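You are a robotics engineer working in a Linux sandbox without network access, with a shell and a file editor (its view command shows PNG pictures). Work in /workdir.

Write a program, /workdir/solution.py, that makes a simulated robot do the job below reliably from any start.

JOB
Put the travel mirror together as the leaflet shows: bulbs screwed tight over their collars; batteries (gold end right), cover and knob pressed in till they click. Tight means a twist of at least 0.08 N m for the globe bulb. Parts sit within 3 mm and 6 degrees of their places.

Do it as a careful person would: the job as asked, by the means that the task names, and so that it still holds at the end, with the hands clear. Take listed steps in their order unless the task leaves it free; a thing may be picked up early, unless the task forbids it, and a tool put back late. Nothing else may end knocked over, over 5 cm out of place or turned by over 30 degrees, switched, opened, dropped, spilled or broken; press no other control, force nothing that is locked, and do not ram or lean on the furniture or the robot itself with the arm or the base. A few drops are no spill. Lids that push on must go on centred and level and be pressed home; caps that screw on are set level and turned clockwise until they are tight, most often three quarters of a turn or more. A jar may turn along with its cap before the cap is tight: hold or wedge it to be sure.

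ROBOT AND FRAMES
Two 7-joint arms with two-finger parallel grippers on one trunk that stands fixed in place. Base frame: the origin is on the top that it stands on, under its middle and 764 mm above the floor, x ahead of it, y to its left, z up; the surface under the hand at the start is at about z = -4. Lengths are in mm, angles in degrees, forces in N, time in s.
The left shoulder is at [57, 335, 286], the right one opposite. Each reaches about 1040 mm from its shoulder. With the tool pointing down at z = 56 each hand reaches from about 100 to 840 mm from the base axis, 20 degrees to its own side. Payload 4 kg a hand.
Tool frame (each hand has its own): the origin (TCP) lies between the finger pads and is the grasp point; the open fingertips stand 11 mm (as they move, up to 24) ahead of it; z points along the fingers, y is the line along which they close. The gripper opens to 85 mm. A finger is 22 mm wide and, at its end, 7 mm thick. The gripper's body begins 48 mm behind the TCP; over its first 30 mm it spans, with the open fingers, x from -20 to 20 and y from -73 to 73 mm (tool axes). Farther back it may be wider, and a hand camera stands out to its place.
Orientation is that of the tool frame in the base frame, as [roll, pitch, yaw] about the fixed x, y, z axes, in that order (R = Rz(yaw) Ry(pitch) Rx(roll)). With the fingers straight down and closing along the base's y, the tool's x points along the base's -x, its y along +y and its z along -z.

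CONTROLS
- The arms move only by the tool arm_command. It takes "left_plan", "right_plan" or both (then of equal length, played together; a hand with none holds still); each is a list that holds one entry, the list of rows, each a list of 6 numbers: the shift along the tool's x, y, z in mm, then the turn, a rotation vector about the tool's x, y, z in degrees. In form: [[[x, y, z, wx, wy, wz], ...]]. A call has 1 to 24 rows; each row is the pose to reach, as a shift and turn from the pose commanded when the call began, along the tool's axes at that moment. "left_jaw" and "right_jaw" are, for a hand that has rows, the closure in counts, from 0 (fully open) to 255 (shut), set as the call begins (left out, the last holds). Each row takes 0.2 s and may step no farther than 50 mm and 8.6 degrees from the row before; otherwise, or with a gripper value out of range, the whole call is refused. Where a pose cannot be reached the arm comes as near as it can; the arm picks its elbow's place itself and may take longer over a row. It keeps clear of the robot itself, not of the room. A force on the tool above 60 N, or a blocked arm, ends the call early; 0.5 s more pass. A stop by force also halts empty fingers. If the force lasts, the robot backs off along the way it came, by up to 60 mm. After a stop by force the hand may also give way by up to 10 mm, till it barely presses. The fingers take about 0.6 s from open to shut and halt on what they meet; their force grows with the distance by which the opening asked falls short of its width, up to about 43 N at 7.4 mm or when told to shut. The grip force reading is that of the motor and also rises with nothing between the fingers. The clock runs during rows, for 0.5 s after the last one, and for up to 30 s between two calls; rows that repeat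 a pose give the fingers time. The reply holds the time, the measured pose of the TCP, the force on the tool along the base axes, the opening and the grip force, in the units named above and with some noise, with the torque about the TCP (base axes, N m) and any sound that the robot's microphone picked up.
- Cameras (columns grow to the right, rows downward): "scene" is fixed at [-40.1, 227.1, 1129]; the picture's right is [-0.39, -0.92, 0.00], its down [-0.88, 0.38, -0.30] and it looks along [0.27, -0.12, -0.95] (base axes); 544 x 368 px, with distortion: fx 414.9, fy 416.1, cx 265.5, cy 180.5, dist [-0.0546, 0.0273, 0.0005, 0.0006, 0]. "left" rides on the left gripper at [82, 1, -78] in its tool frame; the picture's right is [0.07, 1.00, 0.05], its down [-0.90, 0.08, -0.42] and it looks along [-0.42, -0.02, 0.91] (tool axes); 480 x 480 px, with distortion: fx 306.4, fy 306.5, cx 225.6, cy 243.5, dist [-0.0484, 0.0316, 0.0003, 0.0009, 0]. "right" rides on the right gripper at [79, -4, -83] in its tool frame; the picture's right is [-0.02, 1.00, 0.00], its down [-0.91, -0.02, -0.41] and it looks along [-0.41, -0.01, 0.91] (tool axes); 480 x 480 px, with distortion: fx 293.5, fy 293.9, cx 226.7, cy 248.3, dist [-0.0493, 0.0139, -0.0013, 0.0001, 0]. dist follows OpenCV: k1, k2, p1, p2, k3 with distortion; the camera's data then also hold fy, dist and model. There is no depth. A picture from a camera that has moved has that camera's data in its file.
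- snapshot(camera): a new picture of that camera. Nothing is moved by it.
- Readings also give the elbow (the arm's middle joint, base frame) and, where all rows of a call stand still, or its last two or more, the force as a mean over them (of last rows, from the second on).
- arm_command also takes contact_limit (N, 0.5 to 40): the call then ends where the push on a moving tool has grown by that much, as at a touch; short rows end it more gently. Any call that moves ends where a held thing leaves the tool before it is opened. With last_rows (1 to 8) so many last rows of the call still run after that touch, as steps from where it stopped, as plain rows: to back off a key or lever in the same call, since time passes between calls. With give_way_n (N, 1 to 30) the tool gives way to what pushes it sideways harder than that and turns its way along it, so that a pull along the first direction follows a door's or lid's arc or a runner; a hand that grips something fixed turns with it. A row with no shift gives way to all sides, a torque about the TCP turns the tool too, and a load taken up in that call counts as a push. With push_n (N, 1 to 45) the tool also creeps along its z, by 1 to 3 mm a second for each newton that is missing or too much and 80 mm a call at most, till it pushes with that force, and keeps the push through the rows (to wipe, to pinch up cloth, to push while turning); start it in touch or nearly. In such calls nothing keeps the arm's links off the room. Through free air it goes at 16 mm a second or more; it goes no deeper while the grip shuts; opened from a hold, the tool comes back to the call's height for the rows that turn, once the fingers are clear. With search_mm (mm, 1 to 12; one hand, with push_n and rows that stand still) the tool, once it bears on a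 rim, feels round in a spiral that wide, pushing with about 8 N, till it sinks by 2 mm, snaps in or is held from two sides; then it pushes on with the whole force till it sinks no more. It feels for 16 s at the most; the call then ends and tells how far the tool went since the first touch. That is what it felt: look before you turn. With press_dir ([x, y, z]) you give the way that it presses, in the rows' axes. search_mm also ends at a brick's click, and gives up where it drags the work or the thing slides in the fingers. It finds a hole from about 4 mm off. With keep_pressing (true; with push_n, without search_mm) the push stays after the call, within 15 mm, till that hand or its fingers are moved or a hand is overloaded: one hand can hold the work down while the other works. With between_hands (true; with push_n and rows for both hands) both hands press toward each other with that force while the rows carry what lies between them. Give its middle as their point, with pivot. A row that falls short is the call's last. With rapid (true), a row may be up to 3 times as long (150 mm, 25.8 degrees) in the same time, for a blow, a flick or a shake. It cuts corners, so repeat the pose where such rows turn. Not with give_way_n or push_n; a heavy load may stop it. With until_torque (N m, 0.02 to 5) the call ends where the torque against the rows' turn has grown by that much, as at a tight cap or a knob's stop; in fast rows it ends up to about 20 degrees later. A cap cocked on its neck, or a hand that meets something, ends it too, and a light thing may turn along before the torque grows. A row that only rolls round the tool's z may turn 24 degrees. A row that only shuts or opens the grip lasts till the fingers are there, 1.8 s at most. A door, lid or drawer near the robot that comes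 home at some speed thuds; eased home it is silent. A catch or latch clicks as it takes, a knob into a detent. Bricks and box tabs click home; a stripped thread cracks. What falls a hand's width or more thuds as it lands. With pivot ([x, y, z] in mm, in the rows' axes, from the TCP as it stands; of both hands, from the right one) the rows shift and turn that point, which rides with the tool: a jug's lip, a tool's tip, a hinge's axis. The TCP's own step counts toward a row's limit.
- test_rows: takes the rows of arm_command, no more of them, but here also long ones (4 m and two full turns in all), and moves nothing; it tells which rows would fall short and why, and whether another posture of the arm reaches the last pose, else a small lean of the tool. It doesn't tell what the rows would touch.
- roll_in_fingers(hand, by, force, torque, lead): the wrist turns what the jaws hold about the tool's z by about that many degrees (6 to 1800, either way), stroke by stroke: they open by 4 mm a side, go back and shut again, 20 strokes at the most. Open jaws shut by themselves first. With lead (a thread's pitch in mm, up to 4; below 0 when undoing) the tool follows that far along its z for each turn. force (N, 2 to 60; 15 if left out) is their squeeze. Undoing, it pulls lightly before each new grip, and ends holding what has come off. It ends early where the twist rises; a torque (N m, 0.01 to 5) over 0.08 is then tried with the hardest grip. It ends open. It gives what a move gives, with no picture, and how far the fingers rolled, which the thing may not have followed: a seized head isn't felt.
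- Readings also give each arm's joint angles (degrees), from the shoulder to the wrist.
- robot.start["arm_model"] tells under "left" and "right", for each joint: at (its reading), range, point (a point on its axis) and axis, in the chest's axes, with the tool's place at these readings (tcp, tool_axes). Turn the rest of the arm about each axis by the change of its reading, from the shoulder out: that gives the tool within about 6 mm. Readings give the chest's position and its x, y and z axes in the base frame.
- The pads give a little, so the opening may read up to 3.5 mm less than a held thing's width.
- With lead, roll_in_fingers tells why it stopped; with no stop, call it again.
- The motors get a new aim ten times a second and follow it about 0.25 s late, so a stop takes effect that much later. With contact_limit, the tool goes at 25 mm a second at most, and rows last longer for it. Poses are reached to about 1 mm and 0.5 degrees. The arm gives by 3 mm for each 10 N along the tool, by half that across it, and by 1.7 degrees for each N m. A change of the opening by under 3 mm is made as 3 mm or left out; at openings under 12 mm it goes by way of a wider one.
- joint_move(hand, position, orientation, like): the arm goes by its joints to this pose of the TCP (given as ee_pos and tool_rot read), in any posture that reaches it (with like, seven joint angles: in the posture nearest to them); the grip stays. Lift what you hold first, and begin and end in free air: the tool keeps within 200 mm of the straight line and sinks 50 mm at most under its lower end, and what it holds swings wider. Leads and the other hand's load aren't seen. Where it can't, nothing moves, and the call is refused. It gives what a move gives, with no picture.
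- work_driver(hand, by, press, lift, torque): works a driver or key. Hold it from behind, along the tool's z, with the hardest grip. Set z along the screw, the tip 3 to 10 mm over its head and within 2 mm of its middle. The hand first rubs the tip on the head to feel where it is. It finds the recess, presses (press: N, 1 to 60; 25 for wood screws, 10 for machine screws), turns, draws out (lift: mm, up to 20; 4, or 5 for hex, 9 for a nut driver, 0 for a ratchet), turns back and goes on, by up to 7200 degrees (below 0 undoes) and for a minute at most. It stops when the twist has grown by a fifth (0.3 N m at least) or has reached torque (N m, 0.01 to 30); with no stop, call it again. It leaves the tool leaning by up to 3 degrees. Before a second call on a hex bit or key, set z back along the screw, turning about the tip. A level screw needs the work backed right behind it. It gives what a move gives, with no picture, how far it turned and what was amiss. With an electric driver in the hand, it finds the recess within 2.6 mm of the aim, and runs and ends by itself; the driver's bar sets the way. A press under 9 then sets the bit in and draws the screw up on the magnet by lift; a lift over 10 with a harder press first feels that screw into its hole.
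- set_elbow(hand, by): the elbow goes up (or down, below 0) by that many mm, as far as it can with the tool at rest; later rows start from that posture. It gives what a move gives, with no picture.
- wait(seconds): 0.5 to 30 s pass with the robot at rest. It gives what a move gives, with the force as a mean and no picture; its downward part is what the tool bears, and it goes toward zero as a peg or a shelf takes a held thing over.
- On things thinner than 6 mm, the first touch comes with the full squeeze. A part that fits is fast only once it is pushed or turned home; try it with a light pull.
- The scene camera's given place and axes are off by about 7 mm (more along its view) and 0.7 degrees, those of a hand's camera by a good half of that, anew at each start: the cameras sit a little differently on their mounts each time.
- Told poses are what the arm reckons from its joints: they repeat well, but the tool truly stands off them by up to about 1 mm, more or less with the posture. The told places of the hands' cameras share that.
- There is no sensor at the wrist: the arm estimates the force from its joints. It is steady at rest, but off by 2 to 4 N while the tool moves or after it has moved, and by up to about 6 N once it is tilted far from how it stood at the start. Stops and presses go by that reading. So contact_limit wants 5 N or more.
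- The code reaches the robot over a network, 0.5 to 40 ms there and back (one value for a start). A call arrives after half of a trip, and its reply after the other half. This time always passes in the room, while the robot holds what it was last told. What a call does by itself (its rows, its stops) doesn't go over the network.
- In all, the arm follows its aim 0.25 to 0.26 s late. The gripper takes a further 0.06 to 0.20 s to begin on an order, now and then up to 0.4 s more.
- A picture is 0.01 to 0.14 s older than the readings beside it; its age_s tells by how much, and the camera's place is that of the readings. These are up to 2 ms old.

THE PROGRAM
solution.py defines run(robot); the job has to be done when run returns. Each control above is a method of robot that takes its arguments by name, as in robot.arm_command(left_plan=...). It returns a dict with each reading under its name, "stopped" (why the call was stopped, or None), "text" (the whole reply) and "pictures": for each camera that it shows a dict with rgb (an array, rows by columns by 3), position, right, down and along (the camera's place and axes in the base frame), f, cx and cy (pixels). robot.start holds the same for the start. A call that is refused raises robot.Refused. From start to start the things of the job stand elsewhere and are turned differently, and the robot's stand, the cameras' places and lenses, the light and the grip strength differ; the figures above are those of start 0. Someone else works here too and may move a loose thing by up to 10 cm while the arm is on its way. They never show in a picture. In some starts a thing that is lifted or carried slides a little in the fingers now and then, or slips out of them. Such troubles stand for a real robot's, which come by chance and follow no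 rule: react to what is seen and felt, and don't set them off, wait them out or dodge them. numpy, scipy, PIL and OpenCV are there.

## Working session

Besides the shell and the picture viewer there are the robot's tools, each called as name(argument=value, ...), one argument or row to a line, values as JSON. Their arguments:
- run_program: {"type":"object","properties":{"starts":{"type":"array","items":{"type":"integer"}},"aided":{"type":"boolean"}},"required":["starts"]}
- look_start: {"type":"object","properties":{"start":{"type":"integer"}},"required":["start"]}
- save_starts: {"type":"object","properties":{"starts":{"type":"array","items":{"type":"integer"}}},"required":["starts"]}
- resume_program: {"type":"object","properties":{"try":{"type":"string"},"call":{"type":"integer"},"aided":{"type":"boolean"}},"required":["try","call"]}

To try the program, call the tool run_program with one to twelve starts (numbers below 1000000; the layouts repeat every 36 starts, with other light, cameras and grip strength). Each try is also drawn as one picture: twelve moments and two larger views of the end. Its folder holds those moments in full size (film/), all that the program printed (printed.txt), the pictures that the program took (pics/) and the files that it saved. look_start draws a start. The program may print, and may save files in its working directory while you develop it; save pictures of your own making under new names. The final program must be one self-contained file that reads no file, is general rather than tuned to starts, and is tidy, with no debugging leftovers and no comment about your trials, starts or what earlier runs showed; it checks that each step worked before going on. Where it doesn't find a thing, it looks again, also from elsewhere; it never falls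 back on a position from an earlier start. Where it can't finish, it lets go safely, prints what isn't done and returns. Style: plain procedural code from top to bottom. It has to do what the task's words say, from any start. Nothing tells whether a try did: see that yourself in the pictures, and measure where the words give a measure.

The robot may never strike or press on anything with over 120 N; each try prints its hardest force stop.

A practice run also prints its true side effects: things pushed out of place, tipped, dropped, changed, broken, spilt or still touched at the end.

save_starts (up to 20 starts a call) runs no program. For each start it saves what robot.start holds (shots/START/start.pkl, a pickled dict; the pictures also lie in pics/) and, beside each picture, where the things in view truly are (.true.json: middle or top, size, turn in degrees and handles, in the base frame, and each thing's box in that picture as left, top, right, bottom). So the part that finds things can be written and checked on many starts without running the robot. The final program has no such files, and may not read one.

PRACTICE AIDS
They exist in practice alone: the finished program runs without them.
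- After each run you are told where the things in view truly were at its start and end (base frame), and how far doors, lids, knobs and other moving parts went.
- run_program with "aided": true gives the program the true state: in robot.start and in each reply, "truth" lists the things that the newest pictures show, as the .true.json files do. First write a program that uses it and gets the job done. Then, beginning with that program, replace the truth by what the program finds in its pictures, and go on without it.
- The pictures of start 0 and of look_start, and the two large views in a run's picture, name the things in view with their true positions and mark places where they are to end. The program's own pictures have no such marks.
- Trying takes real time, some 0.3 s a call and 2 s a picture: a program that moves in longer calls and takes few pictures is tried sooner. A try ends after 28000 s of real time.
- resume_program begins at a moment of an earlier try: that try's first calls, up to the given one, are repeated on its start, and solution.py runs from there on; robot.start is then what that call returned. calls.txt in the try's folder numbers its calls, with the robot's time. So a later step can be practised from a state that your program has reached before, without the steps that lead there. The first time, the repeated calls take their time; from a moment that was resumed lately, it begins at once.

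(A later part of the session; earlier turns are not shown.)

```bash
cd /workdir; cat dev/src/60_parts.py dev/src/70_plan.py
```

```text
# ---------------------------------------------------------------- finding the parts

def along_edges(picture, pixels, normals):
    """Near 1 where the picture has an edge with that normal, near 0 or below elsewhere."""
    x, y = normals[..., 0], normals[..., 1]
    return dot(sample(picture.grain, pixels), np.stack([x * x - y * y, 2 * x * y], -1))


def ring_score(picture, middles, first, second):
    """How well circles with these middles and radius vectors lie on edges."""
    at = project(picture, middles).astype(np.float32)
    a, b = (project(picture, middles + radius).astype(np.float32) - at for radius in (first, second))
    return np.mean([-along_edges(picture, at + a * x + b * y, unit(b * x - a * y))
                    for x, y, _ in circle(1, 0, count=20).astype(np.float32)], axis=0)


def peaks(score, least, most):
    """The grid places of the highest local maxima."""
    score = score.astype(np.float32)
    places = np.argwhere((score > least) & (score == cv2.dilate(score, np.ones((9, 9), np.uint8))))
    return sorted(map(tuple, places), key=lambda place: -score[place])[:most]


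def resting(picture, point, height):
    """Where the line of sight through the point passes that high over the ground."""
    eye = spot(viewpoint(picture))
    levels = S.kit[2, 3] + S.scale * np.array([0, TRAY_LEVEL, MAT_LEVEL, TABLE_LEVEL])
    points = eye + np.outer((levels + height * S.scale - eye[2]) / (point[2] - eye[2]), point - eye)
    return points[np.argmax(ground_level(points) >= levels - 0.1)]


def ground_view(picture, height):
    """The plan view of what the picture shows about that high over the mat."""
    eye = viewpoint(picture)
    level = S.kit[2, 3] + S.scale * (MAT_LEVEL + height)
    span = (level - eye[2, 3]) / min(eye[2, 2], -0.5)
    middle = (spot(eye) + span * eye[:3, 2]) * (X + Y) + level * Z
    return plan_view(picture, middle, min(span, 340), 2)


def round_guesses(picture, kind):
    radius, height = KINDS[kind].width / 2 * S.scale, {"bulb": 24, "collar": 13, "knob": 15}[kind]
    points, colours, seen = ground_view(picture, height)
    middles, score = points[seen], np.zeros(seen.shape)
    if kind == "bulb":
        sight = unit(middles - spot(viewpoint(picture)))
        first = unit(np.cross(sight, Y))
        score[seen] = ring_score(picture, middles, radius * first, radius * np.cross(sight, first))
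        return [shift(resting(picture, points[place], 20)) for place in peaks(score, 0.42, 10)]
    radii = [radius, 11.1 * S.scale] if kind == "collar" else [radius]
    score[seen] = np.mean([ring_score(picture, middles, r * X, r * Y) for r in radii], axis=0)
    return [shift(resting(picture, points[place], 16) - 8 * S.scale * Z) for place in peaks(score, 0.42, 20)]


def battery_guesses(picture):
    points, colours, seen = ground_view(picture, 7)
    blueness = np.log((picture.rgb[..., 2] + 15) / (picture.rgb[..., 0] + 15))
    plan = sample(cv2.GaussianBlur(blueness, (0, 0), 2), project(picture, points))
    trials = combined(turn(Z, np.arange(0, 360, 10)), shift(np.outer(np.arange(-6, 25, 2), X)))
    blue, gold = (S.scale * box(a, b, -3, 3, 1, 2) for a, b in ((-21, 3), (11, 21)))
    guesses = []
    for place in peaks((plan - np.median(plan[seen])) * seen, 0.35, 14):
        poses = shift(resting(picture, points[place], 7)) @ trials
        at_blue, at_gold = (sample(blueness, project(picture, apply(poses, end))) for end in (blue, gold))
        contrast = at_blue.mean(1) - at_gold.mean(1)
        if contrast.max() > 0.7:
            poses = combined(poses[np.argsort(-contrast)[:12]], shift(np.outer([-1.5, 0, 1.5], Y)))
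            guesses.append(max(poses, key=lambda pose: edge_votes(picture, KINDS["battery"].shape, pose)[1].sum()))
    return guesses


def cover_guesses(picture):
    points, colours, seen = ground_view(picture, 16)
    light, guesses = np.log(colours.min(2) + 20), []
    middle = np.array(seen.shape) / 2
    for yaw in np.arange(0, 180, 2.0):
        rotation = cv2.getRotationMatrix2D(middle, yaw, 1)
        rows, known = (cv2.blur(cv2.warpAffine(image, rotation, seen.shape), (3, 1))
                       for image in (light, seen.astype(np.float32)))
        ridge = cv2.erode(rows, np.ones((9, 1))) - np.maximum(np.roll(rows, 10, 0), np.roll(rows, -10, 0))
        votes = np.clip(ridge / 0.08 - 1, -1, 1) * (cv2.erode(known, np.ones((21, 1))) > 0.99)
        score = cv2.blur(votes, (int(119 * S.scale), 3), borderType=cv2.BORDER_CONSTANT)
        place = cv2.invertAffineTransform(rotation) @ [*cv2.minMaxLoc(score)[3], 1]
        top = resting(picture, points[0, 0] + 2 * np.r_[place, 0], 19.4)
        guesses.append((score.max(), shift(top - 9.7 * S.scale * Z) @ turn(Z, yaw)))
    return [pose for score, pose in sorted(guesses, key=lambda guess: -guess[0])[:3] if score > 0.4]


def adjust(kind, pose, pictures, spreads, reaches=(4, 3, 2, 2), shape=None):
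    """Fits a part's pose to the pictures; the spreads are along and about the base axes."""
    def moved(values):
        return shift(values[:3]) @ turned(pose, turn(values[3:6]))

    def view(picture):
        to_camera = inv(viewpoint(picture))
        return picture, shape or KINDS[kind].shape, lambda values: to_camera @ scaled(moved(values))

    values, shares = fit([view(picture) for picture in pictures], spreads, reaches)
    return moved(values), shares


def edge_votes(picture, shape, pose):
    """The points of a shape's outline, and for each from 0 to 1 how surely an edge runs there."""
    placing = inv(viewpoint(picture)) @ scaled(pose)
    points, normals, shades = outline(picture, shape, placing)
    pixels = through_lens(picture, apply(placing, points))
    _, strength = nearest_edges(picture, pixels, normals, shades, 2)
    return points, np.maximum(along_edges(picture, pixels, normals), 0) * strength / (strength + 4)


def bulb_direction(globe, pictures):
    """The pose of a bulb whose globe is known: its base points where the pictures show one."""
    def evidence(pose, picture):
        points, votes = edge_votes(picture, KINDS["bulb"].shape, pose)
        sight = unit(spot(globe - viewpoint(picture)))
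        metal = points[:, 2] < -22.1
        counted = points[:, 2] > -32.5
        if pose[:3, 2] @ sight > 0.8:  # seen against the globe, the metal base has to look dark
            disc = apply(scaled(globe @ swing(-Z, sight)), circle(14, 0))
            base = apply(scaled(pose), lathe([(4, -25), (4, -31)]))
            white, dark = (np.median(sample(picture.rgb, project(picture, area))) for area in (disc, base))
            counted = metal | (norm(points, axis=1) < 20.01)
            votes = np.where(metal & (dark > 0.7 * white), -0.5, votes)
        return (votes - np.where(metal, 0.15, 0.25))[counted].sum()

    def score(pose):
        return sum(evidence(pose, picture) for picture in pictures)

    def at_rest(heading):
        """The poses with the base that way: sunk to the ground, and level if it has room for that."""
        poses = globe @ turn(Z, heading) @ turn(Y, np.arange(120, 65, -2))
        sunk = np.argmax(np.r_[over_ground("bulb", poses[1:]) < min(over_ground("bulb", poses[0]), 0) - 2, True])
        return poses[[sunk, min(sunk, 15)]]

    lying = max((pose for heading in range(0, 360, 10) for pose in at_rest(heading)), key=score)
    heading = atan2(lying[1, 2], lying[0, 2])
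    lying = max((pose for change in range(-6, 7, 2) for pose in at_rest(heading + change)), key=score)
    in_hole = norm(spot(tray_holes() - globe)[:, :2], axis=1).min() < 4.5
    if (in_hole or over_ground("bulb", globe) > -4) and score(lying) < 1.15 * score(globe):
        return globe
    wedged = max(combined(globe, turn(Z, np.arange(0, 360, 20)), turn(Y, [67, 90, 112, 140, 165])), key=score)
    wedged = max(combined(wedged, turn(X, np.arange(-10, 11, 5)), turn(Y, np.arange(-12, 13, 6))), key=score)
    log("  direction", float(acos(lying[2, 2])), float(acos(wedged[2, 2])), float(score(wedged) / score(lying)))  #dev
    return wedged if score(wedged) > 1.07 * score(lying) else lying


def tray_holes():
    """The poses of bulbs that stand in the tray."""
    return S.tray @ shift(S.scale * np.array([(*hole, TRAY_LEVEL + 21.6) for hole in TRAY_HOLES]))


def confirm(kind, pose, picture):
    """Fits a guess to one picture. Returns the pose and the share of its outline that is there."""
    reaches = np.array([4, 3, 2, 2]) * np.sqrt(picture.focal[0] / norm(spot(pose - viewpoint(picture))))
    shape = KINDS[kind].shape[:1] if kind == "bulb" else None
    spreads = {"bulb": [3, 3, 2, 0.01, 0.01, 0.01], "cover": [6, 6, 6, 2, 2, 6]}.get(kind, [3, 3, 2, 8, 8, 6])
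    pose, shares = adjust(kind, pose, [picture], spreads, reaches, shape)
    return pose, shares[0]


def in_view(picture, kind, pose):
    points = apply(scaled(pose), KINDS[kind].shape[0][0])
    eye = spot(viewpoint(picture))
    return (is_clear(picture, project(picture, points)).mean() > (0.6 if kind == "cover" else 0.85)
            and unit(eye - spot(pose))[2] > 0.55 and not hidden(spot(pose), eye))


def loose(kind=None):
    return [part for part in S.parts if part.seat is None and kind in (None, part.kind)]


def free_seats(kind):
    return [seat for seat in KINDS[kind].seats if all(part.seat != seat for part in S.parts)]


def forget(part):
    S.parts = [other for other in S.parts if other is not part]


def new_part(kind, pose, share, picture):
    return SimpleNamespace(kind=kind, pose=pose, share=share, span=norm(spot(pose - viewpoint(picture))),
                           seat=None, proud=0, done=False, failures=0, grips=[])


def on_its_side(part):
    return part.kind in ("collar", "knob") and part.pose[2, 2] < 0.7


def sightings(picture):
    """The loose parts that one picture shows."""
    found = []
    for kind in filter(free_seats, KINDS):
        finder = {"battery": battery_guesses, "cover": cover_guesses}.get(kind)
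        for guess in finder(picture) if finder else round_guesses(picture, kind):
            pose, share = confirm(kind, guess, picture)
            if share > KINDS[kind].least_share and in_view(picture, kind, pose):
                if kind in LONG or distance(spot(pose), fittings()) > 9 or kind != "knob" and share > 0.88:
                    found.append(new_part(kind, pose, share, picture))
    taken = [thing for part in S.parts if part.seat for thing in part_obstacles(part)]
    kept = []
    for part in sorted(found, key=lambda part: 0.25 * (part.kind == "knob") - part.share):
        if distance(spot(part.pose), taken) > 3:
            kept.append(part)
            taken += part_obstacles(part)
    return kept


def scan(picture):
    """Brings the list of loose parts up to date with a picture."""
    missed = loose()
    for seen in sightings(picture):
        same = [part for part in missed if norm(spot(part.pose - seen.pose)) < (60 if seen.kind == "cover" else 18)]
        known = next((part for part in same if part.kind == seen.kind), None)
        missed = [part for part in missed if part is not known]
        worth, moved = seen.share - seen.span / 500, known and norm(spot(known.pose - seen.pose)) > 6
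        if same and worth < max(part.share - part.span / 500 for part in same) and not (moved and seen.span < 330):
            continue
        if seen.kind == "bulb":
            seen.pose = bulb_direction(shift(spot(seen.pose)), [picture])
        if known:
            known.pose, known.share, known.span = seen.pose, seen.share, seen.span
        else:
            S.parts.append(seen)
    for part in missed:
        near = norm(spot(part.pose - viewpoint(picture))) < 290
        if near and in_view(picture, part.kind, part.pose) and not on_its_side(part):
            if confirm(part.kind, part.pose, picture)[1] < KINDS[part.kind].least_share - 0.1:
                forget(part)
    log("parts", *(f"{p.kind[:3]}{spot(p.pose)[:2].round().astype(int).tolist()}".replace(" ", "") for p in loose()))  #dev


def on_an_edge(part):
    """Whether the part lies at a step in the ground."""
    return np.ptp(ground_level(surface(part.kind, shift(circle(5, 0, count=4)) @ part.pose))) > 1


def settled(kind, poses, picture):
    """The poses, moved along the picture's line of sight until they rest on the ground."""
    for _ in range(2):
        sight = spot(poses - viewpoint(picture))
        poses = shift(-sight * (over_ground(kind, poses) / sight[:, 2])[:, None]) @ poses
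    return poses


def measure(part, pictures):
    """Refines a loose part's pose from close pictures. Returns the share of its outline that they show."""
    kind, pose = part.kind, part.pose
    sight = spot(pose - viewpoint(pictures[0]))
    spin = 5 * (kind in LONG) + 0.01

    def best_fit(starts, spreads, shape=None):
        return max((adjust(kind, start, pictures, spreads, (7, 5, 3, 2), shape) for start in starts),
                   key=lambda result: result[1].mean())

    if kind == "bulb":
        starts = shift(spot(pose) + np.outer([0, 8, -8, 16], sight / sight[2]))
        pose, shares = best_fit(starts[:1] if len(pictures) == 1 else starts, [3, 3, 3, 0.01, 0.01, 0.01], BALL)
        pose = bulb_direction(pose, pictures)
    else:
        level = shift(spot(pose)) @ turn(Z, atan2(pose[1, 0], pose[0, 0]))
        heights = np.unique(ground_level(surface(kind, level))) + S.scale * KINDS[kind].seats[0][2] - pose[2, 3]
        flat = best_fit(shift(np.outer(heights, sight / sight[2])) @ level, [2, 2, 0.02, 0.01, 0.01, spin])
        tilts = {"battery": turn(Y, [0, -12, 12, -24, 24]), "cover": turn(Y, [0, -4, 4, -8, 8])}.get(
            kind, turn(circle(22, 0, count=8)))
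        starts = [pose, *settled(kind, level @ tilts, pictures[0])] if flat[1].mean() < 0.9 else [pose]
        pose, shares = best_fit(starts, [3, 3, 1 + 2 * (len(pictures) > 1), 6, 6, 6])
        log("  free fit", float(over_ground(kind, pose)), float(acos(pose[2, 2])), shares, "flat", flat[1])  #dev
        if flat[1].mean() > shares.mean() - (0.08 if on_an_edge(part) or pose[2, 2] < 0.9 else 0.2):
            pose, shares = flat
        elif kind == "battery":
            pose = shift(spot(pose)) @ turn(Z, atan2(pose[1, 0], pose[0, 0])) @ turn(Y, acos(pose[2, 0]) - 90)
    lowest = ground_level(surface(kind, pose)).min() + S.scale * min(KINDS[kind].seats[0][2], 20)
    log("  measured", kind, spot(pose), float(acos(pose[2, 2])), shares, off_truth(kind, pose))  #dev
    if shares[-1] > 0.4:
        part.pose = raised(pose, max(lowest - pose[2, 3], 0))
    return shares[-1]


def changed_spots():
    """Where the scene camera shows a small thing that it didn't show at first, the plainest first."""
    def detail(rgb):
        return cv2.GaussianBlur(abs(rgb - cv2.medianBlur(rgb.astype(np.uint8), 21)).mean(2), (0, 0), 3)

    now = without(photograph("scene"), S.parts)
    now.clear &= S.overview.clear
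    change = cv2.GaussianBlur(abs(now.rgb - S.overview.rgb).mean(2), (0, 0), 3)
    points, _, seen = plan_view(now, spot(on_kit(0, 0, MAT_LEVEL + 12)), 750, 4)
    score = sample(change * (detail(now.rgb) > detail(S.overview.rgb)), project(now, points)) * seen
    log("changed", *(f"{points[place][:2].round()} {score[place]:.1f}" for place in peaks(score, 5, 12)))  #dev
    return [resting(now, points[place], 15) for place in peaks(score, 9, 6)]


def side_pose(kind, point, pictures):
    """The best pose for a collar or knob on its side near the point, and its share of the outline."""
    ticks = np.arange(-12, 13, 6)
    spots = np.array([point + (x, y, 0) for x in ticks for y in ticks])
    spots[:, 2] = ground_level(spots) + S.scale * KINDS[kind].width / 2
    fits = [adjust(kind, start, pictures, [3, 3, 0.5, 0.01, 0.01, 8], (6, 3, 2))
            for start in combined(shift(spots), turn(Z, np.arange(0, 360, 24)), turn(Y, 90))]
    pose, shares = max(fits, key=lambda result: result[1].mean())
    log("  on its side", spot(pose), pose[:3, 2], shares, off_truth(kind, pose))  #dev
    return pose, shares.mean()


# ---------------------------------------------------------------- choosing grips

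def holds(part):
    """Ways to hold the part: (frames with y across the grip, width, depth past the middle, pitches, cost).

    From a cost of LOOSE_HOLD on, they only serve to move it to a better spot.
    """
    kind, centre, axis = part.kind, shift(spot(part.pose)), part.pose[:3, 2]
    width, depth = S.scale * KINDS[kind].width, S.scale * KINDS[kind].seats[0][2] - 2.7
    heading = centre @ turn(Z, atan2(axis[1], axis[0]))
    slight, steep = [0, 6, 12, 20, 30, 40], [0, 15, 30, 42, 52, 60]
    if kind == "battery":
        by_ends = combined(part.pose, turn(Z, [90, 270]), shift(np.outer([0, -6, 6], X)))
        return [(part.pose @ turn(Z, [0, 180]), width, depth, slight, 0), (by_ends, 49.5 * S.scale, depth, [0, 12], LOOSE_HOLD)]
    if kind == "cover":  # off its middle, so that the camera sees one end
        return [(part.pose @ turn(Z, [0, 180]) @ shift(X * offset), width, depth, slight, cost)
                for offset, cost in ((35, 0), (70, 2), (0, 3), (-35, 4), (-70, 6))]
    if kind != "bulb" and abs(axis[2]) > 0.7:
        frames = centre @ swing(Z, axis * np.sign(axis[2])) @ turn(Z, np.arange(0, 360, 15))
        return [(frames, width, depth, slight, 0), (frames, width, -2.5, [0], 6)]
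    if kind != "bulb":
        return [(heading @ turn(Z, [0, 180]), width, width / 2 - 3, steep, 0),
                (heading @ turn(Z, [90, 270]), 16.3 * S.scale, 0, [0, 12], LOOSE_HOLD)]
    skews = np.arange(0, 360, 18)
    frames = heading @ turn(Z, skews)
    to_base = -frames[:, :3, 1] @ axis
    by_globe = abs(to_base) < 0.35
    found = [(frames[by_globe], width, width / 2 - 3, slight if axis[2] > 0.9 else steep, 0),
             (frames[by_globe], width, 3, [0, 12], 4)]
    for frame, share in zip(frames[~by_globe], to_base[~by_globe]):  # one pad on the neck's rim
        more = S.scale * max(22 * abs(share) + 12.5 * np.sqrt(1 - min(share ** 2, 1)) - 20, 0)
        found.append(((frame @ shift(Y * np.sign(share) * more / 2))[None], width + more, 3, [0], LOOSE_HOLD))
    if abs(axis[2]) < 0.5:
        by_base = shift(-35 * S.scale * axis) @ frames[skews % 180 == 0]
        found.append((by_base, 11.6 * S.scale, min(3, width / 2 - 2.5 - 35 * S.scale * axis[2]), [0, 12], LOOSE_HOLD + 2))
    return found


def grips(part, firm):
    """For each hand and way to hold the part: (hand, tool poses, width, their costs)."""
    found = []
    for frames, width, depth, pitches, cost in holds(part):
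        for pitch in sorted({*pitches, *-np.array(pitches)}) if cost < LOOSE_HOLD or not firm else ():
            past_middle = min(10, (depth - 11 * abs(np.sin(np.radians(pitch)))) / np.cos(np.radians(pitch)))
            tools = frames @ turn(Y, pitch) @ DOWN @ shift(Z * (past_middle - fingertip(width)))
            costs = cost + 3 * np.maximum(-tools[:, 2, 0], 0)
            for failed in part.grips:
                costs = costs + 5 * (abs(tools[:, :3, 1] @ failed[:3, 1]) > 0.93) + 5 * (pose_gap(tools, failed) < 25)
            if part.kind == "bulb":
                fingers = apply(tools, np.r_[finger_points(width + 10, -1), finger_points(width + 10, 1)])
                costs[distance(fingers, part_obstacles(part)).min(1) < 1.5] = np.inf
            for hand in HANDS:
                effort = pose_cost(hand, tools, width + 10, part) + abs(posture(hand, tools).joints[:, 6]) / 200
                if np.isfinite(costs + effort).any():
                    found.append((hand, tools, width, costs + effort + 4 * (hand != S.working)))
    return sorted(found, key=lambda grip: grip[3].min())


def plan(part, choices, places, most_lean, liking=None):
    """The best of these grips for setting the part at one of these poses, or None."""
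    best = None
    for hand, tools, width, costs in choices:
        ends = places[None] @ (inv(part.pose) @ tools)[:, None]
        leans = acos(-ends[..., 2, 2])
        costs = np.where(leans.min(1) > most_lean, np.inf, costs)
        for i in np.argsort(costs)[:5]:
            if costs[i] >= (best.cost if best else np.inf):
                break
            usable = leans[i] <= most_lean
            totals = costs[i] + pose_cost(hand, ends[i, usable], width + 8, part) + 5 * leans[i, usable] / most_lean
            totals += abs(posture(hand, ends[i, usable]).joints[:, 6] - posture(hand, tools[i]).joints[6]) / 200
            totals += liking(hand, ends[i, usable]) if liking else 0
            if totals.min() < (best.cost if best else np.inf):
                best = SimpleNamespace(cost=totals.min(), hand=hand, tool=tools[i], width=width,
                                       place=places[usable][totals.argmin()], seat=None, in_hole=False)
    return best


def plan_to_seat(part, choices, seats):
    spins = {"battery": [0], "cover": [0, 180]}.get(part.kind, np.arange(0, 360, 15))

    def liking(hand, tools):
        if part.kind == "bulb":  # leave the wrist room to screw
            return OUTWARD[hand] * posture(hand, tools).joints[:, 6] / 80 + 2
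        return norm(spot(tools @ S.mount[hand] - S.mirror)[:, :2], axis=1) / 100

    for seat in seats:
        way = plan(part, choices, on_mirror(*seat) @ turn(Z, spins), 13 if part.kind in ("battery", "bulb") else 21, liking)
        if way:
            way.seat = seat
            return way
    return None


def hole_places(part):
    """The poses of a bulb in those holes of the tray that are free and can be reached from above."""
    others = [thing for other in loose() if other is not part for thing in part_obstacles(other)]
    holes = tray_holes()
    spare = np.max([posture(hand, raised(holes, 12) @ DOWN).spare for hand in HANDS], axis=0)
    free = (distance(spot(holes), others) > 26) & (norm(spot(holes - part.pose), axis=1) > 5)
    return combined(holes[free & (spare > 15)], turn(Z, np.arange(0, 360, 20)))


def direct_plan(part, seats):
    """A way to set the part in a seat, or to stand a bulb in the tray, where it can be taken from above."""
    choices = grips(part, True)
    way = plan_to_seat(part, choices, seats) if part.kind != "bulb" or part.pose[2, 2] > 0.9 else None
    if way is None and part.kind == "bulb" and len(hole_places(part)):
        way = plan(part, choices, hole_places(part), 66)
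        if way:
            way.in_hole = True
    return way


def open_spots(part):
    """For a few spots on the ground with room for the part, the best first, the frames that it fits in."""
    spots = apply(scaled(S.kit), np.array([(x, y, 0) for x in range(-480, 481, 30) for y in range(-300, 181, 30)]))
    spots[:, 2] = ground_level(spots)
    things = obstacles(part) + S.unknown
    room = np.minimum(distance(spots + 8 * Z, things), 80)
    reach = [posture(hand, shift(spots + 20 * Z) @ DOWN).spare for hand in HANDS]
    on_mat, away = inside(MAT, S.kit, spots), norm(spots - spot(part.pose), axis=1)
    cost = -room - np.minimum(reach, 110).sum(0) / 4 + away / 20 - 20 * (on_mat > 0)
    usable = (room > 40) & (abs(on_mat) > 30) & (np.max(reach, 0) > 15)
    chosen = []
    for point in spots[usable][np.argsort(cost[usable])]:
        if len(chosen) < 10 and all(norm(point - spot(other[0])) > 80 for other in chosen):
            frames = shift(point) @ turn(Z, atan2(S.kit[1, 0], S.kit[0, 0]) + np.arange(0, 360, 30))
            body = apply(scaled(set_on(frames, part.kind)), np.array(KINDS[part.kind].balls, float)[:, :3])
            frames = frames[(distance(body, things).min(1) > 25) & (np.ptp(ground_level(body), axis=1) < 1)]
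            chosen += [frames] if len(frames) else []
    return chosen


def set_on(frames, kind, tilt=None):
    """The poses of a part that rests on the ground at these frames; without a tilt, as it lies best."""
    attitude = turn(Y, 67 * (kind == "bulb") if tilt is None else tilt)
    return frames @ raised(attitude, -surface(kind, attitude)[:, 2].min())


def plan_to_open_spot(part, seats):
    """A way to move an awkwardly placed part to an open spot, from which it can go on."""
    choices, pose = grips(part, False), part.pose
    rolls = turn(Z, 0 if part.kind in LONG else np.arange(0, 360, 30))

    def onward_cost(frame):
        part.pose = set_on(frame, part.kind)
        way, part.pose = direct_plan(part, seats), pose
        return way.cost if way else np.inf

    for tilt in {"bulb": (67, 105, 140), "collar": (0, 90), "knob": (0, 90)}.get(part.kind, (0,)):
        for frames in open_spots(part):
            if plan(part, choices, combined(set_on(frames, part.kind, tilt), rolls), 62):
                costs = np.array([onward_cost(frame) for frame in (frames if part.kind in (*LONG, "bulb") else frames[:1])])
                frames = frames[np.resize(costs, len(frames)) < costs.min() + 8]
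                way = len(frames) and plan(part, choices, combined(set_on(frames, part.kind, tilt), rolls), 62)
                if way:
                    return way
    return None


def best_tool(tools, opening, skip, liking, hands=HANDS):
    """The hand and the one of these tool poses that suit best."""
    costs = {hand: pose_cost(hand, tools, opening, skip) + liking(hand, tools) + 5 * (hand != S.working) for hand in hands}
    hand = min(hands, key=lambda hand: costs[hand].min(initial=np.inf))
    if not np.isfinite(costs[hand]).any():
        raise RuntimeError("no hand can get there")
    return hand, tools[costs[hand].argmin()]
```

```bash
cd /workdir; cat dev/src/80_handle.py dev/src/90_job.py
```

```text
# ---------------------------------------------------------------- taking and setting down

def inspect(part, seats):
    """Looks closely at a loose part and measures it. Returns the pictures."""
    way = direct_plan(part, seats)
    hands, roll = ([way.hand], posture(way.hand, way.tool).joints[6]) if way else (HANDS, None)
    pictures = [look_at(spot(part.pose), 260 if part.kind == "cover" else 220, hands, roll, S.poor_views[-2:])]
    scan(pictures[0])
    if any(other is part for other in S.parts):
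        if part.kind == "bulb":
            follow_tray(pictures[0])
        plain = norm(spot(tray_holes() - part.pose), axis=1).min() < 7 if part.kind == "bulb" else (
            not on_an_edge(part) and inside(FRAME, S.mirror, spot(part.pose)[None]) < 0)
        for _ in range(on_its_side(part) + (not plain or part.pose[2, 2] < 0.95 or part.failures > 0)):
            pictures.append(look_at(spot(part.pose), 220, [S.working], roll, [picture.told for picture in pictures]))
        if measure(part, pictures) > 0.4:
            return pictures
    S.poor_views.append(pictures[0].told)
    scan(look_at(spot(part.pose), 330, not_from=S.poor_views[-1:]))
    raise RuntimeError(f"the {part.kind} is not where it was seen")


def take(part, way, pictures):
    """Grips the part as planned, after a last look from just above it, and lifts it."""
    hand, before = way.hand, part.pose
    travel(hand, raised(way.tool, 45), way.width + 22, then=way.tool)
    pictures = [other for other in pictures if other.camera == hand or len(pictures) > 1] + [photograph(hand)]
    spreads = [2, 2, 1 if part.kind == "bulb" else 0.02, 0.01, 0.01, 3 * (part.kind in LONG) + 0.01]
    pose, shares = adjust(part.kind, before, pictures, spreads, (7, 5, 3, 2), BALL if part.kind == "bulb" else None)
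    log("  last look", spot(pose - before), turn_vector(pose @ inv(before))[2], shares, off_truth(part.kind, pose))  #dev
    if shares[-1] < 0.3:
        scan(look_at(spot(before), 280))
        part.grips.append(way.tool)
        raise RuntimeError(f"the {part.kind} is no longer where it was")
    part.pose, tool = pose, pose @ inv(before) @ way.tool
    part.grips.append(tool)
    if move(hand, raised(tool, 32), tool, opening=way.width + 10, contact_limit=9):
        raise RuntimeError(f"the fingers met something on their way to the {part.kind}")
    move(hand, opening=0, rest=1)
    if not -4 < reading(hand, "opening") - way.width < 2.5:
        raise RuntimeError(f"the fingers did not close on the {part.kind}'s sides")
    S.held, S.in_hand = part, shift(spot(inv(measured(hand)) @ tool) * (X + Z)) @ inv(tool) @ pose
    if move(hand, raised(tool, 20), contact_limit=12):
        raise RuntimeError(f"the {part.kind} is held fast")
    part.grips = []


def check_grip(picture):
    """Measures how the held part sits in the fingers, as it may have slid."""
    part, believed = S.held, S.in_hand
    to_camera = inv(S.mount[picture.camera] @ S.eye[picture.camera])
    shape, pitches = (BALL, [0]) if part.kind == "bulb" else (KINDS[part.kind].shape, [0, -10, 10])
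    spreads = [1.5, 0.3, 0.6, 0.01, 0.01 if part.kind == "bulb" else 1.5, 0.01]
    fits = []
    for x, z, pitch in [(x, z, pitch) for x in (0, -4, 4) for z in (0, -3, 3) for pitch in pitches]:
        start = shift([x, 0, z]) @ turned(believed, turn(Y, pitch))

        def in_hand(values):
            return shift(values[:3]) @ turned(start, turn(values[3:6]))

        values, shares = fit([(picture, shape, lambda values: to_camera @ scaled(in_hand(values)))], spreads, (6, 4, 3, 2))
        fits.append((shares[0] + 0.05 * (not fits) + 0.05 * (not pitch), in_hand(values)))
        if fits[0][0] > 0.9:
            break
    share, found = max(fits, key=lambda result: result[0])
    log("  in hand", spot(believed), "moved", spot(found - believed), turn_vector(found @ inv(believed)), float(share), len(fits))  #dev
    if share > 0.6:
        S.in_hand = found if norm(turn_vector(found @ inv(believed))) > 3 else shift(spot(found - believed)) @ believed
    part.pose = picture.tool @ S.in_hand


def lower(hand, place, limit=9):
    """Lowers the held part into a place until it bears. Returns how high above it that was."""
    tool = place @ inv(S.in_hand)
    free_move(hand, raised(tool, 26), step=25, rest=1)
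    move(hand, raised(tool, -1.5), contact_limit=limit)
    return height_over(hand, place)


def height_over(hand, place):
    log("  over place", spot(measured(hand) @ S.in_hand - place))  #dev
    return (measured(hand) @ S.in_hand - place)[2, 3]


def feel_in(hand, place):
    """Feels round for the opening with the held part. Returns how high above its place it then is."""
    move(hand, rest=1, push_n=9, search_mm=4, press_dir=(-S.aim[hand][2, :3]).tolist())
    ease(hand)
    return height_over(hand, place)


def ease(hand):
    """Takes the push off what the hand bears on."""
    move(hand, raised(S.aim[hand], measured(hand)[2, 3] - S.aim[hand][2, 3]), step=8)


def let_go(hand):
    if S.held:
        S.held.pose, S.held = measured(hand) @ S.in_hand, None
    move(hand, opening=reading(hand, "opening") + 9, rest=1)
    S.aim[hand] = measured(hand)
    move(hand, raised(S.aim[hand], 50), step=17)


def set_down(hand, place, in_hole):
    """Carries the held part to a place on the ground or in the tray, and leaves it there."""
    tool = place @ inv(S.in_hand)
    travel(hand, raised(tool, 55), then=tool)
    picture, local = photograph(hand), inv(S.tray) @ place
    check_grip(picture)
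    if in_hole:
        follow_tray(picture)
        place = S.tray @ local
    if lower(hand, place, 7) > 5 and in_hole and feel_in(hand, place) > 5:
        raise RuntimeError("the bulb does not go into the tray's hole")
    let_go(hand)


# ---------------------------------------------------------------- fitting the parts

def push_in(hand, place):
    """Pushes a held battery, cover or knob into its seat, as hard as the grip allows."""
    kind, height = S.held.kind, lower(hand, place)
    if height > (8 if kind == "battery" else 5) and "snap" not in S.sounds:
        height = feel_in(hand, place)
    if "snap" not in S.sounds:
        if height > 8:
            raise RuntimeError(f"the {kind} does not go into its seat")
        move(hand, raised(S.aim[hand], -height - 8), step=2.5, contact_limit=18)
        height_over(hand, place)  #dev
    ease(hand)


def press_home(part):
    """Presses on a part with the shut fingertips, harder and harder, until it clicks."""
    top = spot(raised(part.pose, S.scale * part.seat[2]))
    tools = combined(shift(top), turn(Z, np.arange(0, 360, 15)), turn(Y, [0, 8, 16]), DOWN @ shift(-Z * fingertip(0)))
    hand, above = best_tool(raised(tools, 18), 0, None, lambda hand, tools: (
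        acos(-tools[:, 2, 2]) / 2 + norm(turn_vector(inv(S.aim[hand]) @ tools), axis=1) / 30))
    travel(hand, above, 0)
    move(hand, raised(above, -24), contact_limit=8)
    touch = measured(hand)  #dev
    for force in (22, 34, 44, 52):
        if "snap" not in S.sounds:
            deeper = (force - max(reading(hand, "force")[2], 0)) / 3.3
            move(hand, raised(S.aim[hand], -deeper), step=3, rest=1)
    log("  pressed", float(touch[2, 3] - above[2, 3] + 18), float(measured(hand)[2, 3] - above[2, 3] + 18), S.sounds)  #dev
    move(hand, raised(above, 25), step=15)


def start_thread(hand, place):
    """Sets the held bulb in its socket and gives it a first half turn, so that the thread takes."""
    if lower(hand, place, 7) > 12.5 * S.scale and feel_in(hand, place) > 12.5 * S.scale:
        raise RuntimeError("the bulb does not go into its socket")
    tool = S.aim[hand]
    axis = shift(spot(tool @ S.in_hand))
    tools = axis @ turn(Z, -np.arange(8, 190, 8)) @ inv(axis) @ tool
    reachable = posture(hand, tools).spare > min(0, posture(hand, tool).spare)
    move(hand, *tools[:max(np.argmin(np.r_[reachable, False]), 1)], push_n=5, until_torque=0.3)
    height_over(hand, place)  #dev
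    ease(hand)


def tighten(part):
    """Screws a started bulb in from above, stroke by stroke, until it withstands the twist four times."""
    width, lead = S.scale * KINDS["bulb"].width, S.scale * THREAD_LEAD
    from_above = turn(Z, np.arange(0, 360, 15)) @ DOWN @ shift(Z * (10 - fingertip(width)))
    hand, tool = best_tool(part.pose @ from_above, width + 8, part, lambda hand, tools: (
        abs(OUTWARD[hand] * posture(hand, tools).joints[:, 6] + 105) / 20))
    grip = inv(part.pose) @ tool
    travel(hand, raised(tool, 48), width + 16, then=tool)
    check_seat(part)
    tool = part.pose @ grip
    if pose_gap(S.aim[hand], raised(tool, 48)) > 15:
        travel(hand, raised(tool, 48), width + 16, then=tool)
    if move(hand, raised(tool, 32), tool, opening=width + 8, contact_limit=9):
        raise RuntimeError("the fingers met something on their way to the bulb")
    withstood = 0
    for _ in range(14):
        move(hand, opening=width - 4, rest=1)
        if reading(hand, "grip_force") < 5:
            raise RuntimeError("the fingers did not close on the bulb")
        sweep = np.clip(165 - OUTWARD[hand] * reading(hand, "joint angles")[6], 60, 280)
        angles = np.linspace(0, sweep, 13)
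        stroke = raised(tool @ turn(Z, angles), -lead * angles / 360)
        stopped = move(hand, *raised(stroke[1:], -0.7), angle=23.9, until_torque=TIGHT)
        done = pose_gap(stroke, measured(hand)).argmin()
        sunk = lead * angles[done] / 360
        tool, part.proud = raised(tool, -min(sunk, part.proud + 1)), max(part.proud - sunk, -1)
        withstood *= angles[done] < 50
        while "torque" in (stopped or ""):
            withstood += 1
            if withstood == 4:
                part.proud = 0
                let_go(hand)
                return
            stopped = move(hand, S.aim[hand] @ turn(Z, 18), angle=3.1, until_torque=TIGHT)
        move(hand, stroke[done], opening=width + 7)
        move(hand, *tool @ turn(Z, angles[done::-1]), angle=23.9)
    raise RuntimeError("the bulb does not get tight")


def check_seat(part):
    """Makes sure that the part is seen in its seat, if need be from elsewhere. Returns how high it stands."""
    shape, views = BALL if part.kind == "bulb" else None, []
    set_mirror(S.mirror)
    while len(views) < 4:
        picture = look_at(spot(part.pose), 220, [S.working], not_from=views) if views else photograph(S.working)
        views.append(picture.told)
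        if not follow_mirror(picture, part.seat) and len(views) == 2:
            find_mirror_again([S.working])
        pose, shares = adjust(part.kind, part.pose, [picture], [1] * 6, (9, 6, 3, 2), shape)
        offset = spot(inv(part.pose) @ pose)
        log("  in seat", part.kind, offset, shares, off_truth(part.kind, part.pose))  #dev
        if shares[0] > 0.5 and norm(offset[:2]) < 4:
            return offset[2]
    part.seat = None
    raise RuntimeError(f"the {part.kind} is not in its seat")


# ---------------------------------------------------------------- the job

def begin(robot):
    vars(S).update(
        robot=robot, reply=robot.start, sounds="", working=None, held=None, in_hand=None, parts=[],
        kit=None, tray=None, mirror=None, scale=0.96, unknown=[], chance=np.random.default_rng(0),
        eye={camera: np.eye(4) for camera in (*HANDS, "scene")}, aim={}, mount={}, shoulder={},
        overview=None, poor_views=[], refused={hand: [] for hand in HANDS})
    for hand in HANDS:
        axis = robot.start["arm_model"][hand]["point"][0]
        S.shoulder[hand] = np.array([axis[0], axis[1], 0]) + robot.start["chest position"]
        S.aim[hand] = measured(hand)
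        S.mount[hand] = inv(S.aim[hand]) @ camera_pose(robot.start["pictures"][hand])


def advance(part, seats):
    """Takes a loose part and fits it in one of the seats, or sets it down where it can be taken better."""
    pictures = inspect(part, seats)
    way = direct_plan(part, seats) or plan_to_open_spot(part, seats)
    if not way:
        raise RuntimeError(f"no way was found to take the {part.kind}")
    log("plan", part.kind, "seat" if way.seat else "tray" if way.in_hole else "spot", way.hand, "cost", float(way.cost), "lean", float(acos(-way.tool[2, 2])), "w", float(way.width), spot(way.place))  #dev
    hand, local = way.hand, inv(S.mirror) @ way.place
    take(part, way, pictures)
    if way.seat is None:
        set_down(hand, way.place, way.in_hole)
        return
    tool = way.place @ inv(S.in_hand)
    travel(hand, raised(tool, 55), then=tool)
    picture = photograph(hand)
    check_grip(picture)
    if not follow_mirror(picture, way.seat):
        find_mirror_again([hand])
        travel(hand, raised(S.mirror @ local @ inv(S.in_hand), 55))
    place, S.sounds = S.mirror @ local, ""
    if part.kind == "bulb":
        start_thread(hand, place)
    elif part.kind != "collar":
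        push_in(hand, place)
    elif lower(hand, place) > 4 and feel_in(hand, place) > 10:
        raise RuntimeError("the collar does not go over its socket")
    part.seat, part.proud = way.seat, height_over(hand, place) if part.kind == "bulb" else 0
    let_go(hand)
    finish(part)


def finish(part):
    """Presses or screws home a part that is in its seat, and checks that it sits right."""
    set_mirror(S.mirror)
    if part.kind == "bulb":
        tighten(part)
    elif part.kind != "collar" and "snap" not in S.sounds:
        press_home(part)
        if "snap" not in S.sounds:
            part.seat = None
            raise RuntimeError(f"the {part.kind} did not click")
    if check_seat(part) > 2.2 and part.kind == "bulb":
        tighten(part)
    part.done = True


def recover(use_tray):
    """After a failed step: lifts the hand clear and sets down what it still holds."""
    hand, part = S.working, S.held
    if hand is None or part is None and reading(hand, "opening") > FULL_OPENING - 3:
        return
    if part is None or move(hand, raised(S.aim[hand], 25), contact_limit=8):
        let_go(hand)
        return
    part.pose = measured(hand) @ S.in_hand
    in_hole = use_tray and part.kind == "bulb" and part.pose[2, 2] > 0.95
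    attitude = shift(-spot(part.pose)) @ part.pose
    places = hole_places(part) if in_hole else combined(
        np.concatenate(open_spots(part)), raised(attitude, -surface(part.kind, attitude)[:, 2].min()))
    _, tool = best_tool(places @ inv(S.in_hand), reading(hand, "opening") + 9, part,
                        lambda hand, tools: pose_gap(tools, S.aim[hand]) / 150, [hand])
    set_down(hand, tool @ S.in_hand, in_hole)


def put_down_here():
    """Lowers the held part until it bears and lets go."""
    move(S.working, raised(S.aim[S.working], -S.aim[S.working][2, 3]), contact_limit=7)
    let_go(S.working)


def examine(point, kind):
    """Looks closely at a spot where something new lies; a collar or knob may be on its side there."""
    pictures = [look_at(point, 220)]
    scan(pictures[0])
    known = distance(point, [thing for part in S.parts for thing in part_obstacles(part)]) < 12
    if kind in ("collar", "knob") and not loose(kind) and not known:
        for _ in range(2):
            pictures.append(look_at(point, 220, [S.working], not_from=[picture.told for picture in pictures]))
            scan(pictures[-1])
        pose, share = side_pose(kind, point, pictures)
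        if share > 0.54 and not loose(kind):
            S.parts.append(new_part(kind, pose, share, pictures[0]))


def search(kind):
    """Looks where the table has changed, then all over it, until it finds a loose part of that kind."""
    if S.working:
        attempt(park, S.working)
    for point in changed_spots():
        attempt(examine, point, kind)
        if loose(kind):
            return
    inner = [(x, y) for x in (-390, -130, 130, 390) for y in (-200, -20, 150)]
    outer = [(-380, 380), (-590, 250), (-590, 0), (-590, -250), (-380, -380), (-130, -380)]
    for x, y in inner[::1 if kind in ("cover", "bulb") else -1] + outer + [(-x, y) for x, y in outer[::-1]]:
        place = spot(on_kit(x, y, MAT_LEVEL))
        attempt(lambda: scan(look_at(place, S.chance.uniform(270, 340), roll=S.chance.uniform(-90, 90))))
        if loose(kind):
            return


def attempt(step, *arguments):
    """Runs one step. Returns whether it worked."""
    try:
        step(*arguments)
    except (RuntimeError, S.robot.Refused) as trouble:
        print("Trouble:", trouble)
        return False
    return True


def next_part(kind, seats):
    """The loose part to take next, and the free seats in the order in which to try them."""
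    def gap(part, seat):
        return norm(spot(part.pose - on_mirror(*seat))[:2])

    def urgency(part):
        hemmed_in = kind == "bulb" and min(gap(part, seat) for seat in seats) < 90  # once its neighbours stand
        return part.share + 0.9 * (part.pose[2, 2] > 0.9) + 1.8 * hemmed_in - part.failures

    parts = sorted(loose(kind), key=urgency, reverse=True)
    chosen = next((part for part in parts if part.failures < 3 and grips(part, False)), parts[0])
    others = [part for part in loose() if part is not chosen]
    seats = sorted(seats, key=lambda seat: -min([120] + [gap(part, seat) for part in others]))
    first = max(chosen.failures - 1, 0) % len(seats)
    return chosen, seats[first:] + seats[:first]


def fill(kind, seats):
    """Fits parts of one kind until these seats are taken."""
    searches = 0
    for _ in range(5 * len(seats) + 8):
        unfinished = [part for part in S.parts if part.kind == kind and part.seat and not part.done and part.failures < 8]
        free = [seat for seat in free_seats(kind) if seat in seats]
        dump(DEV.calls)  #dev
        if unfinished:
            part = unfinished[0]
            worked = attempt(finish, part)
        elif free and loose(kind):
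            part, free = next_part(kind, free)
            log("=====", kind, spot(part.pose), "->", np.array(free[0]))  #dev
            worked = attempt(advance, part, free)
        elif free and searches < 2:
            log("===== search", kind)  #dev
            search(kind)
            searches += not loose(kind)
            continue
        else:
            return
        if not worked:
            part.failures += 1
            if not any(attempt(recover, use_tray) for use_tray in (True, False, False, False)):
                put_down_here()
            if part.failures > 5 and part.seat is None:
                forget(part)


def assemble():
    for hand in sorted(HANDS, key=lambda hand: -OUTWARD[hand] * S.aim[hand][1, 3]):
        park(hand)
    find_mirror()
    survey()
    fill("battery", KINDS["battery"].seats)
    if not free_seats("battery"):
        fill("cover", KINDS["cover"].seats)
    fill("knob", KINDS["knob"].seats)
    fill("collar", KINDS["collar"].seats)
    fill("bulb", [seat for seat, under in zip(KINDS["bulb"].seats, KINDS["collar"].seats)
                  if under not in free_seats("collar")])


def withdraw():
    if S.held:
        put_down_here()
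    if S.working:
        park(S.working)


def run(robot):
    robot = recorder(robot)  #dev
    begin(robot)
    attempt(assemble)
    attempt(withdraw)
    for kind in KINDS:
        missing = len(KINDS[kind].seats) - sum(part.kind == kind and part.done for part in S.parts)
        if missing:
            print(f"Not done: {missing} x {kind}.")
```

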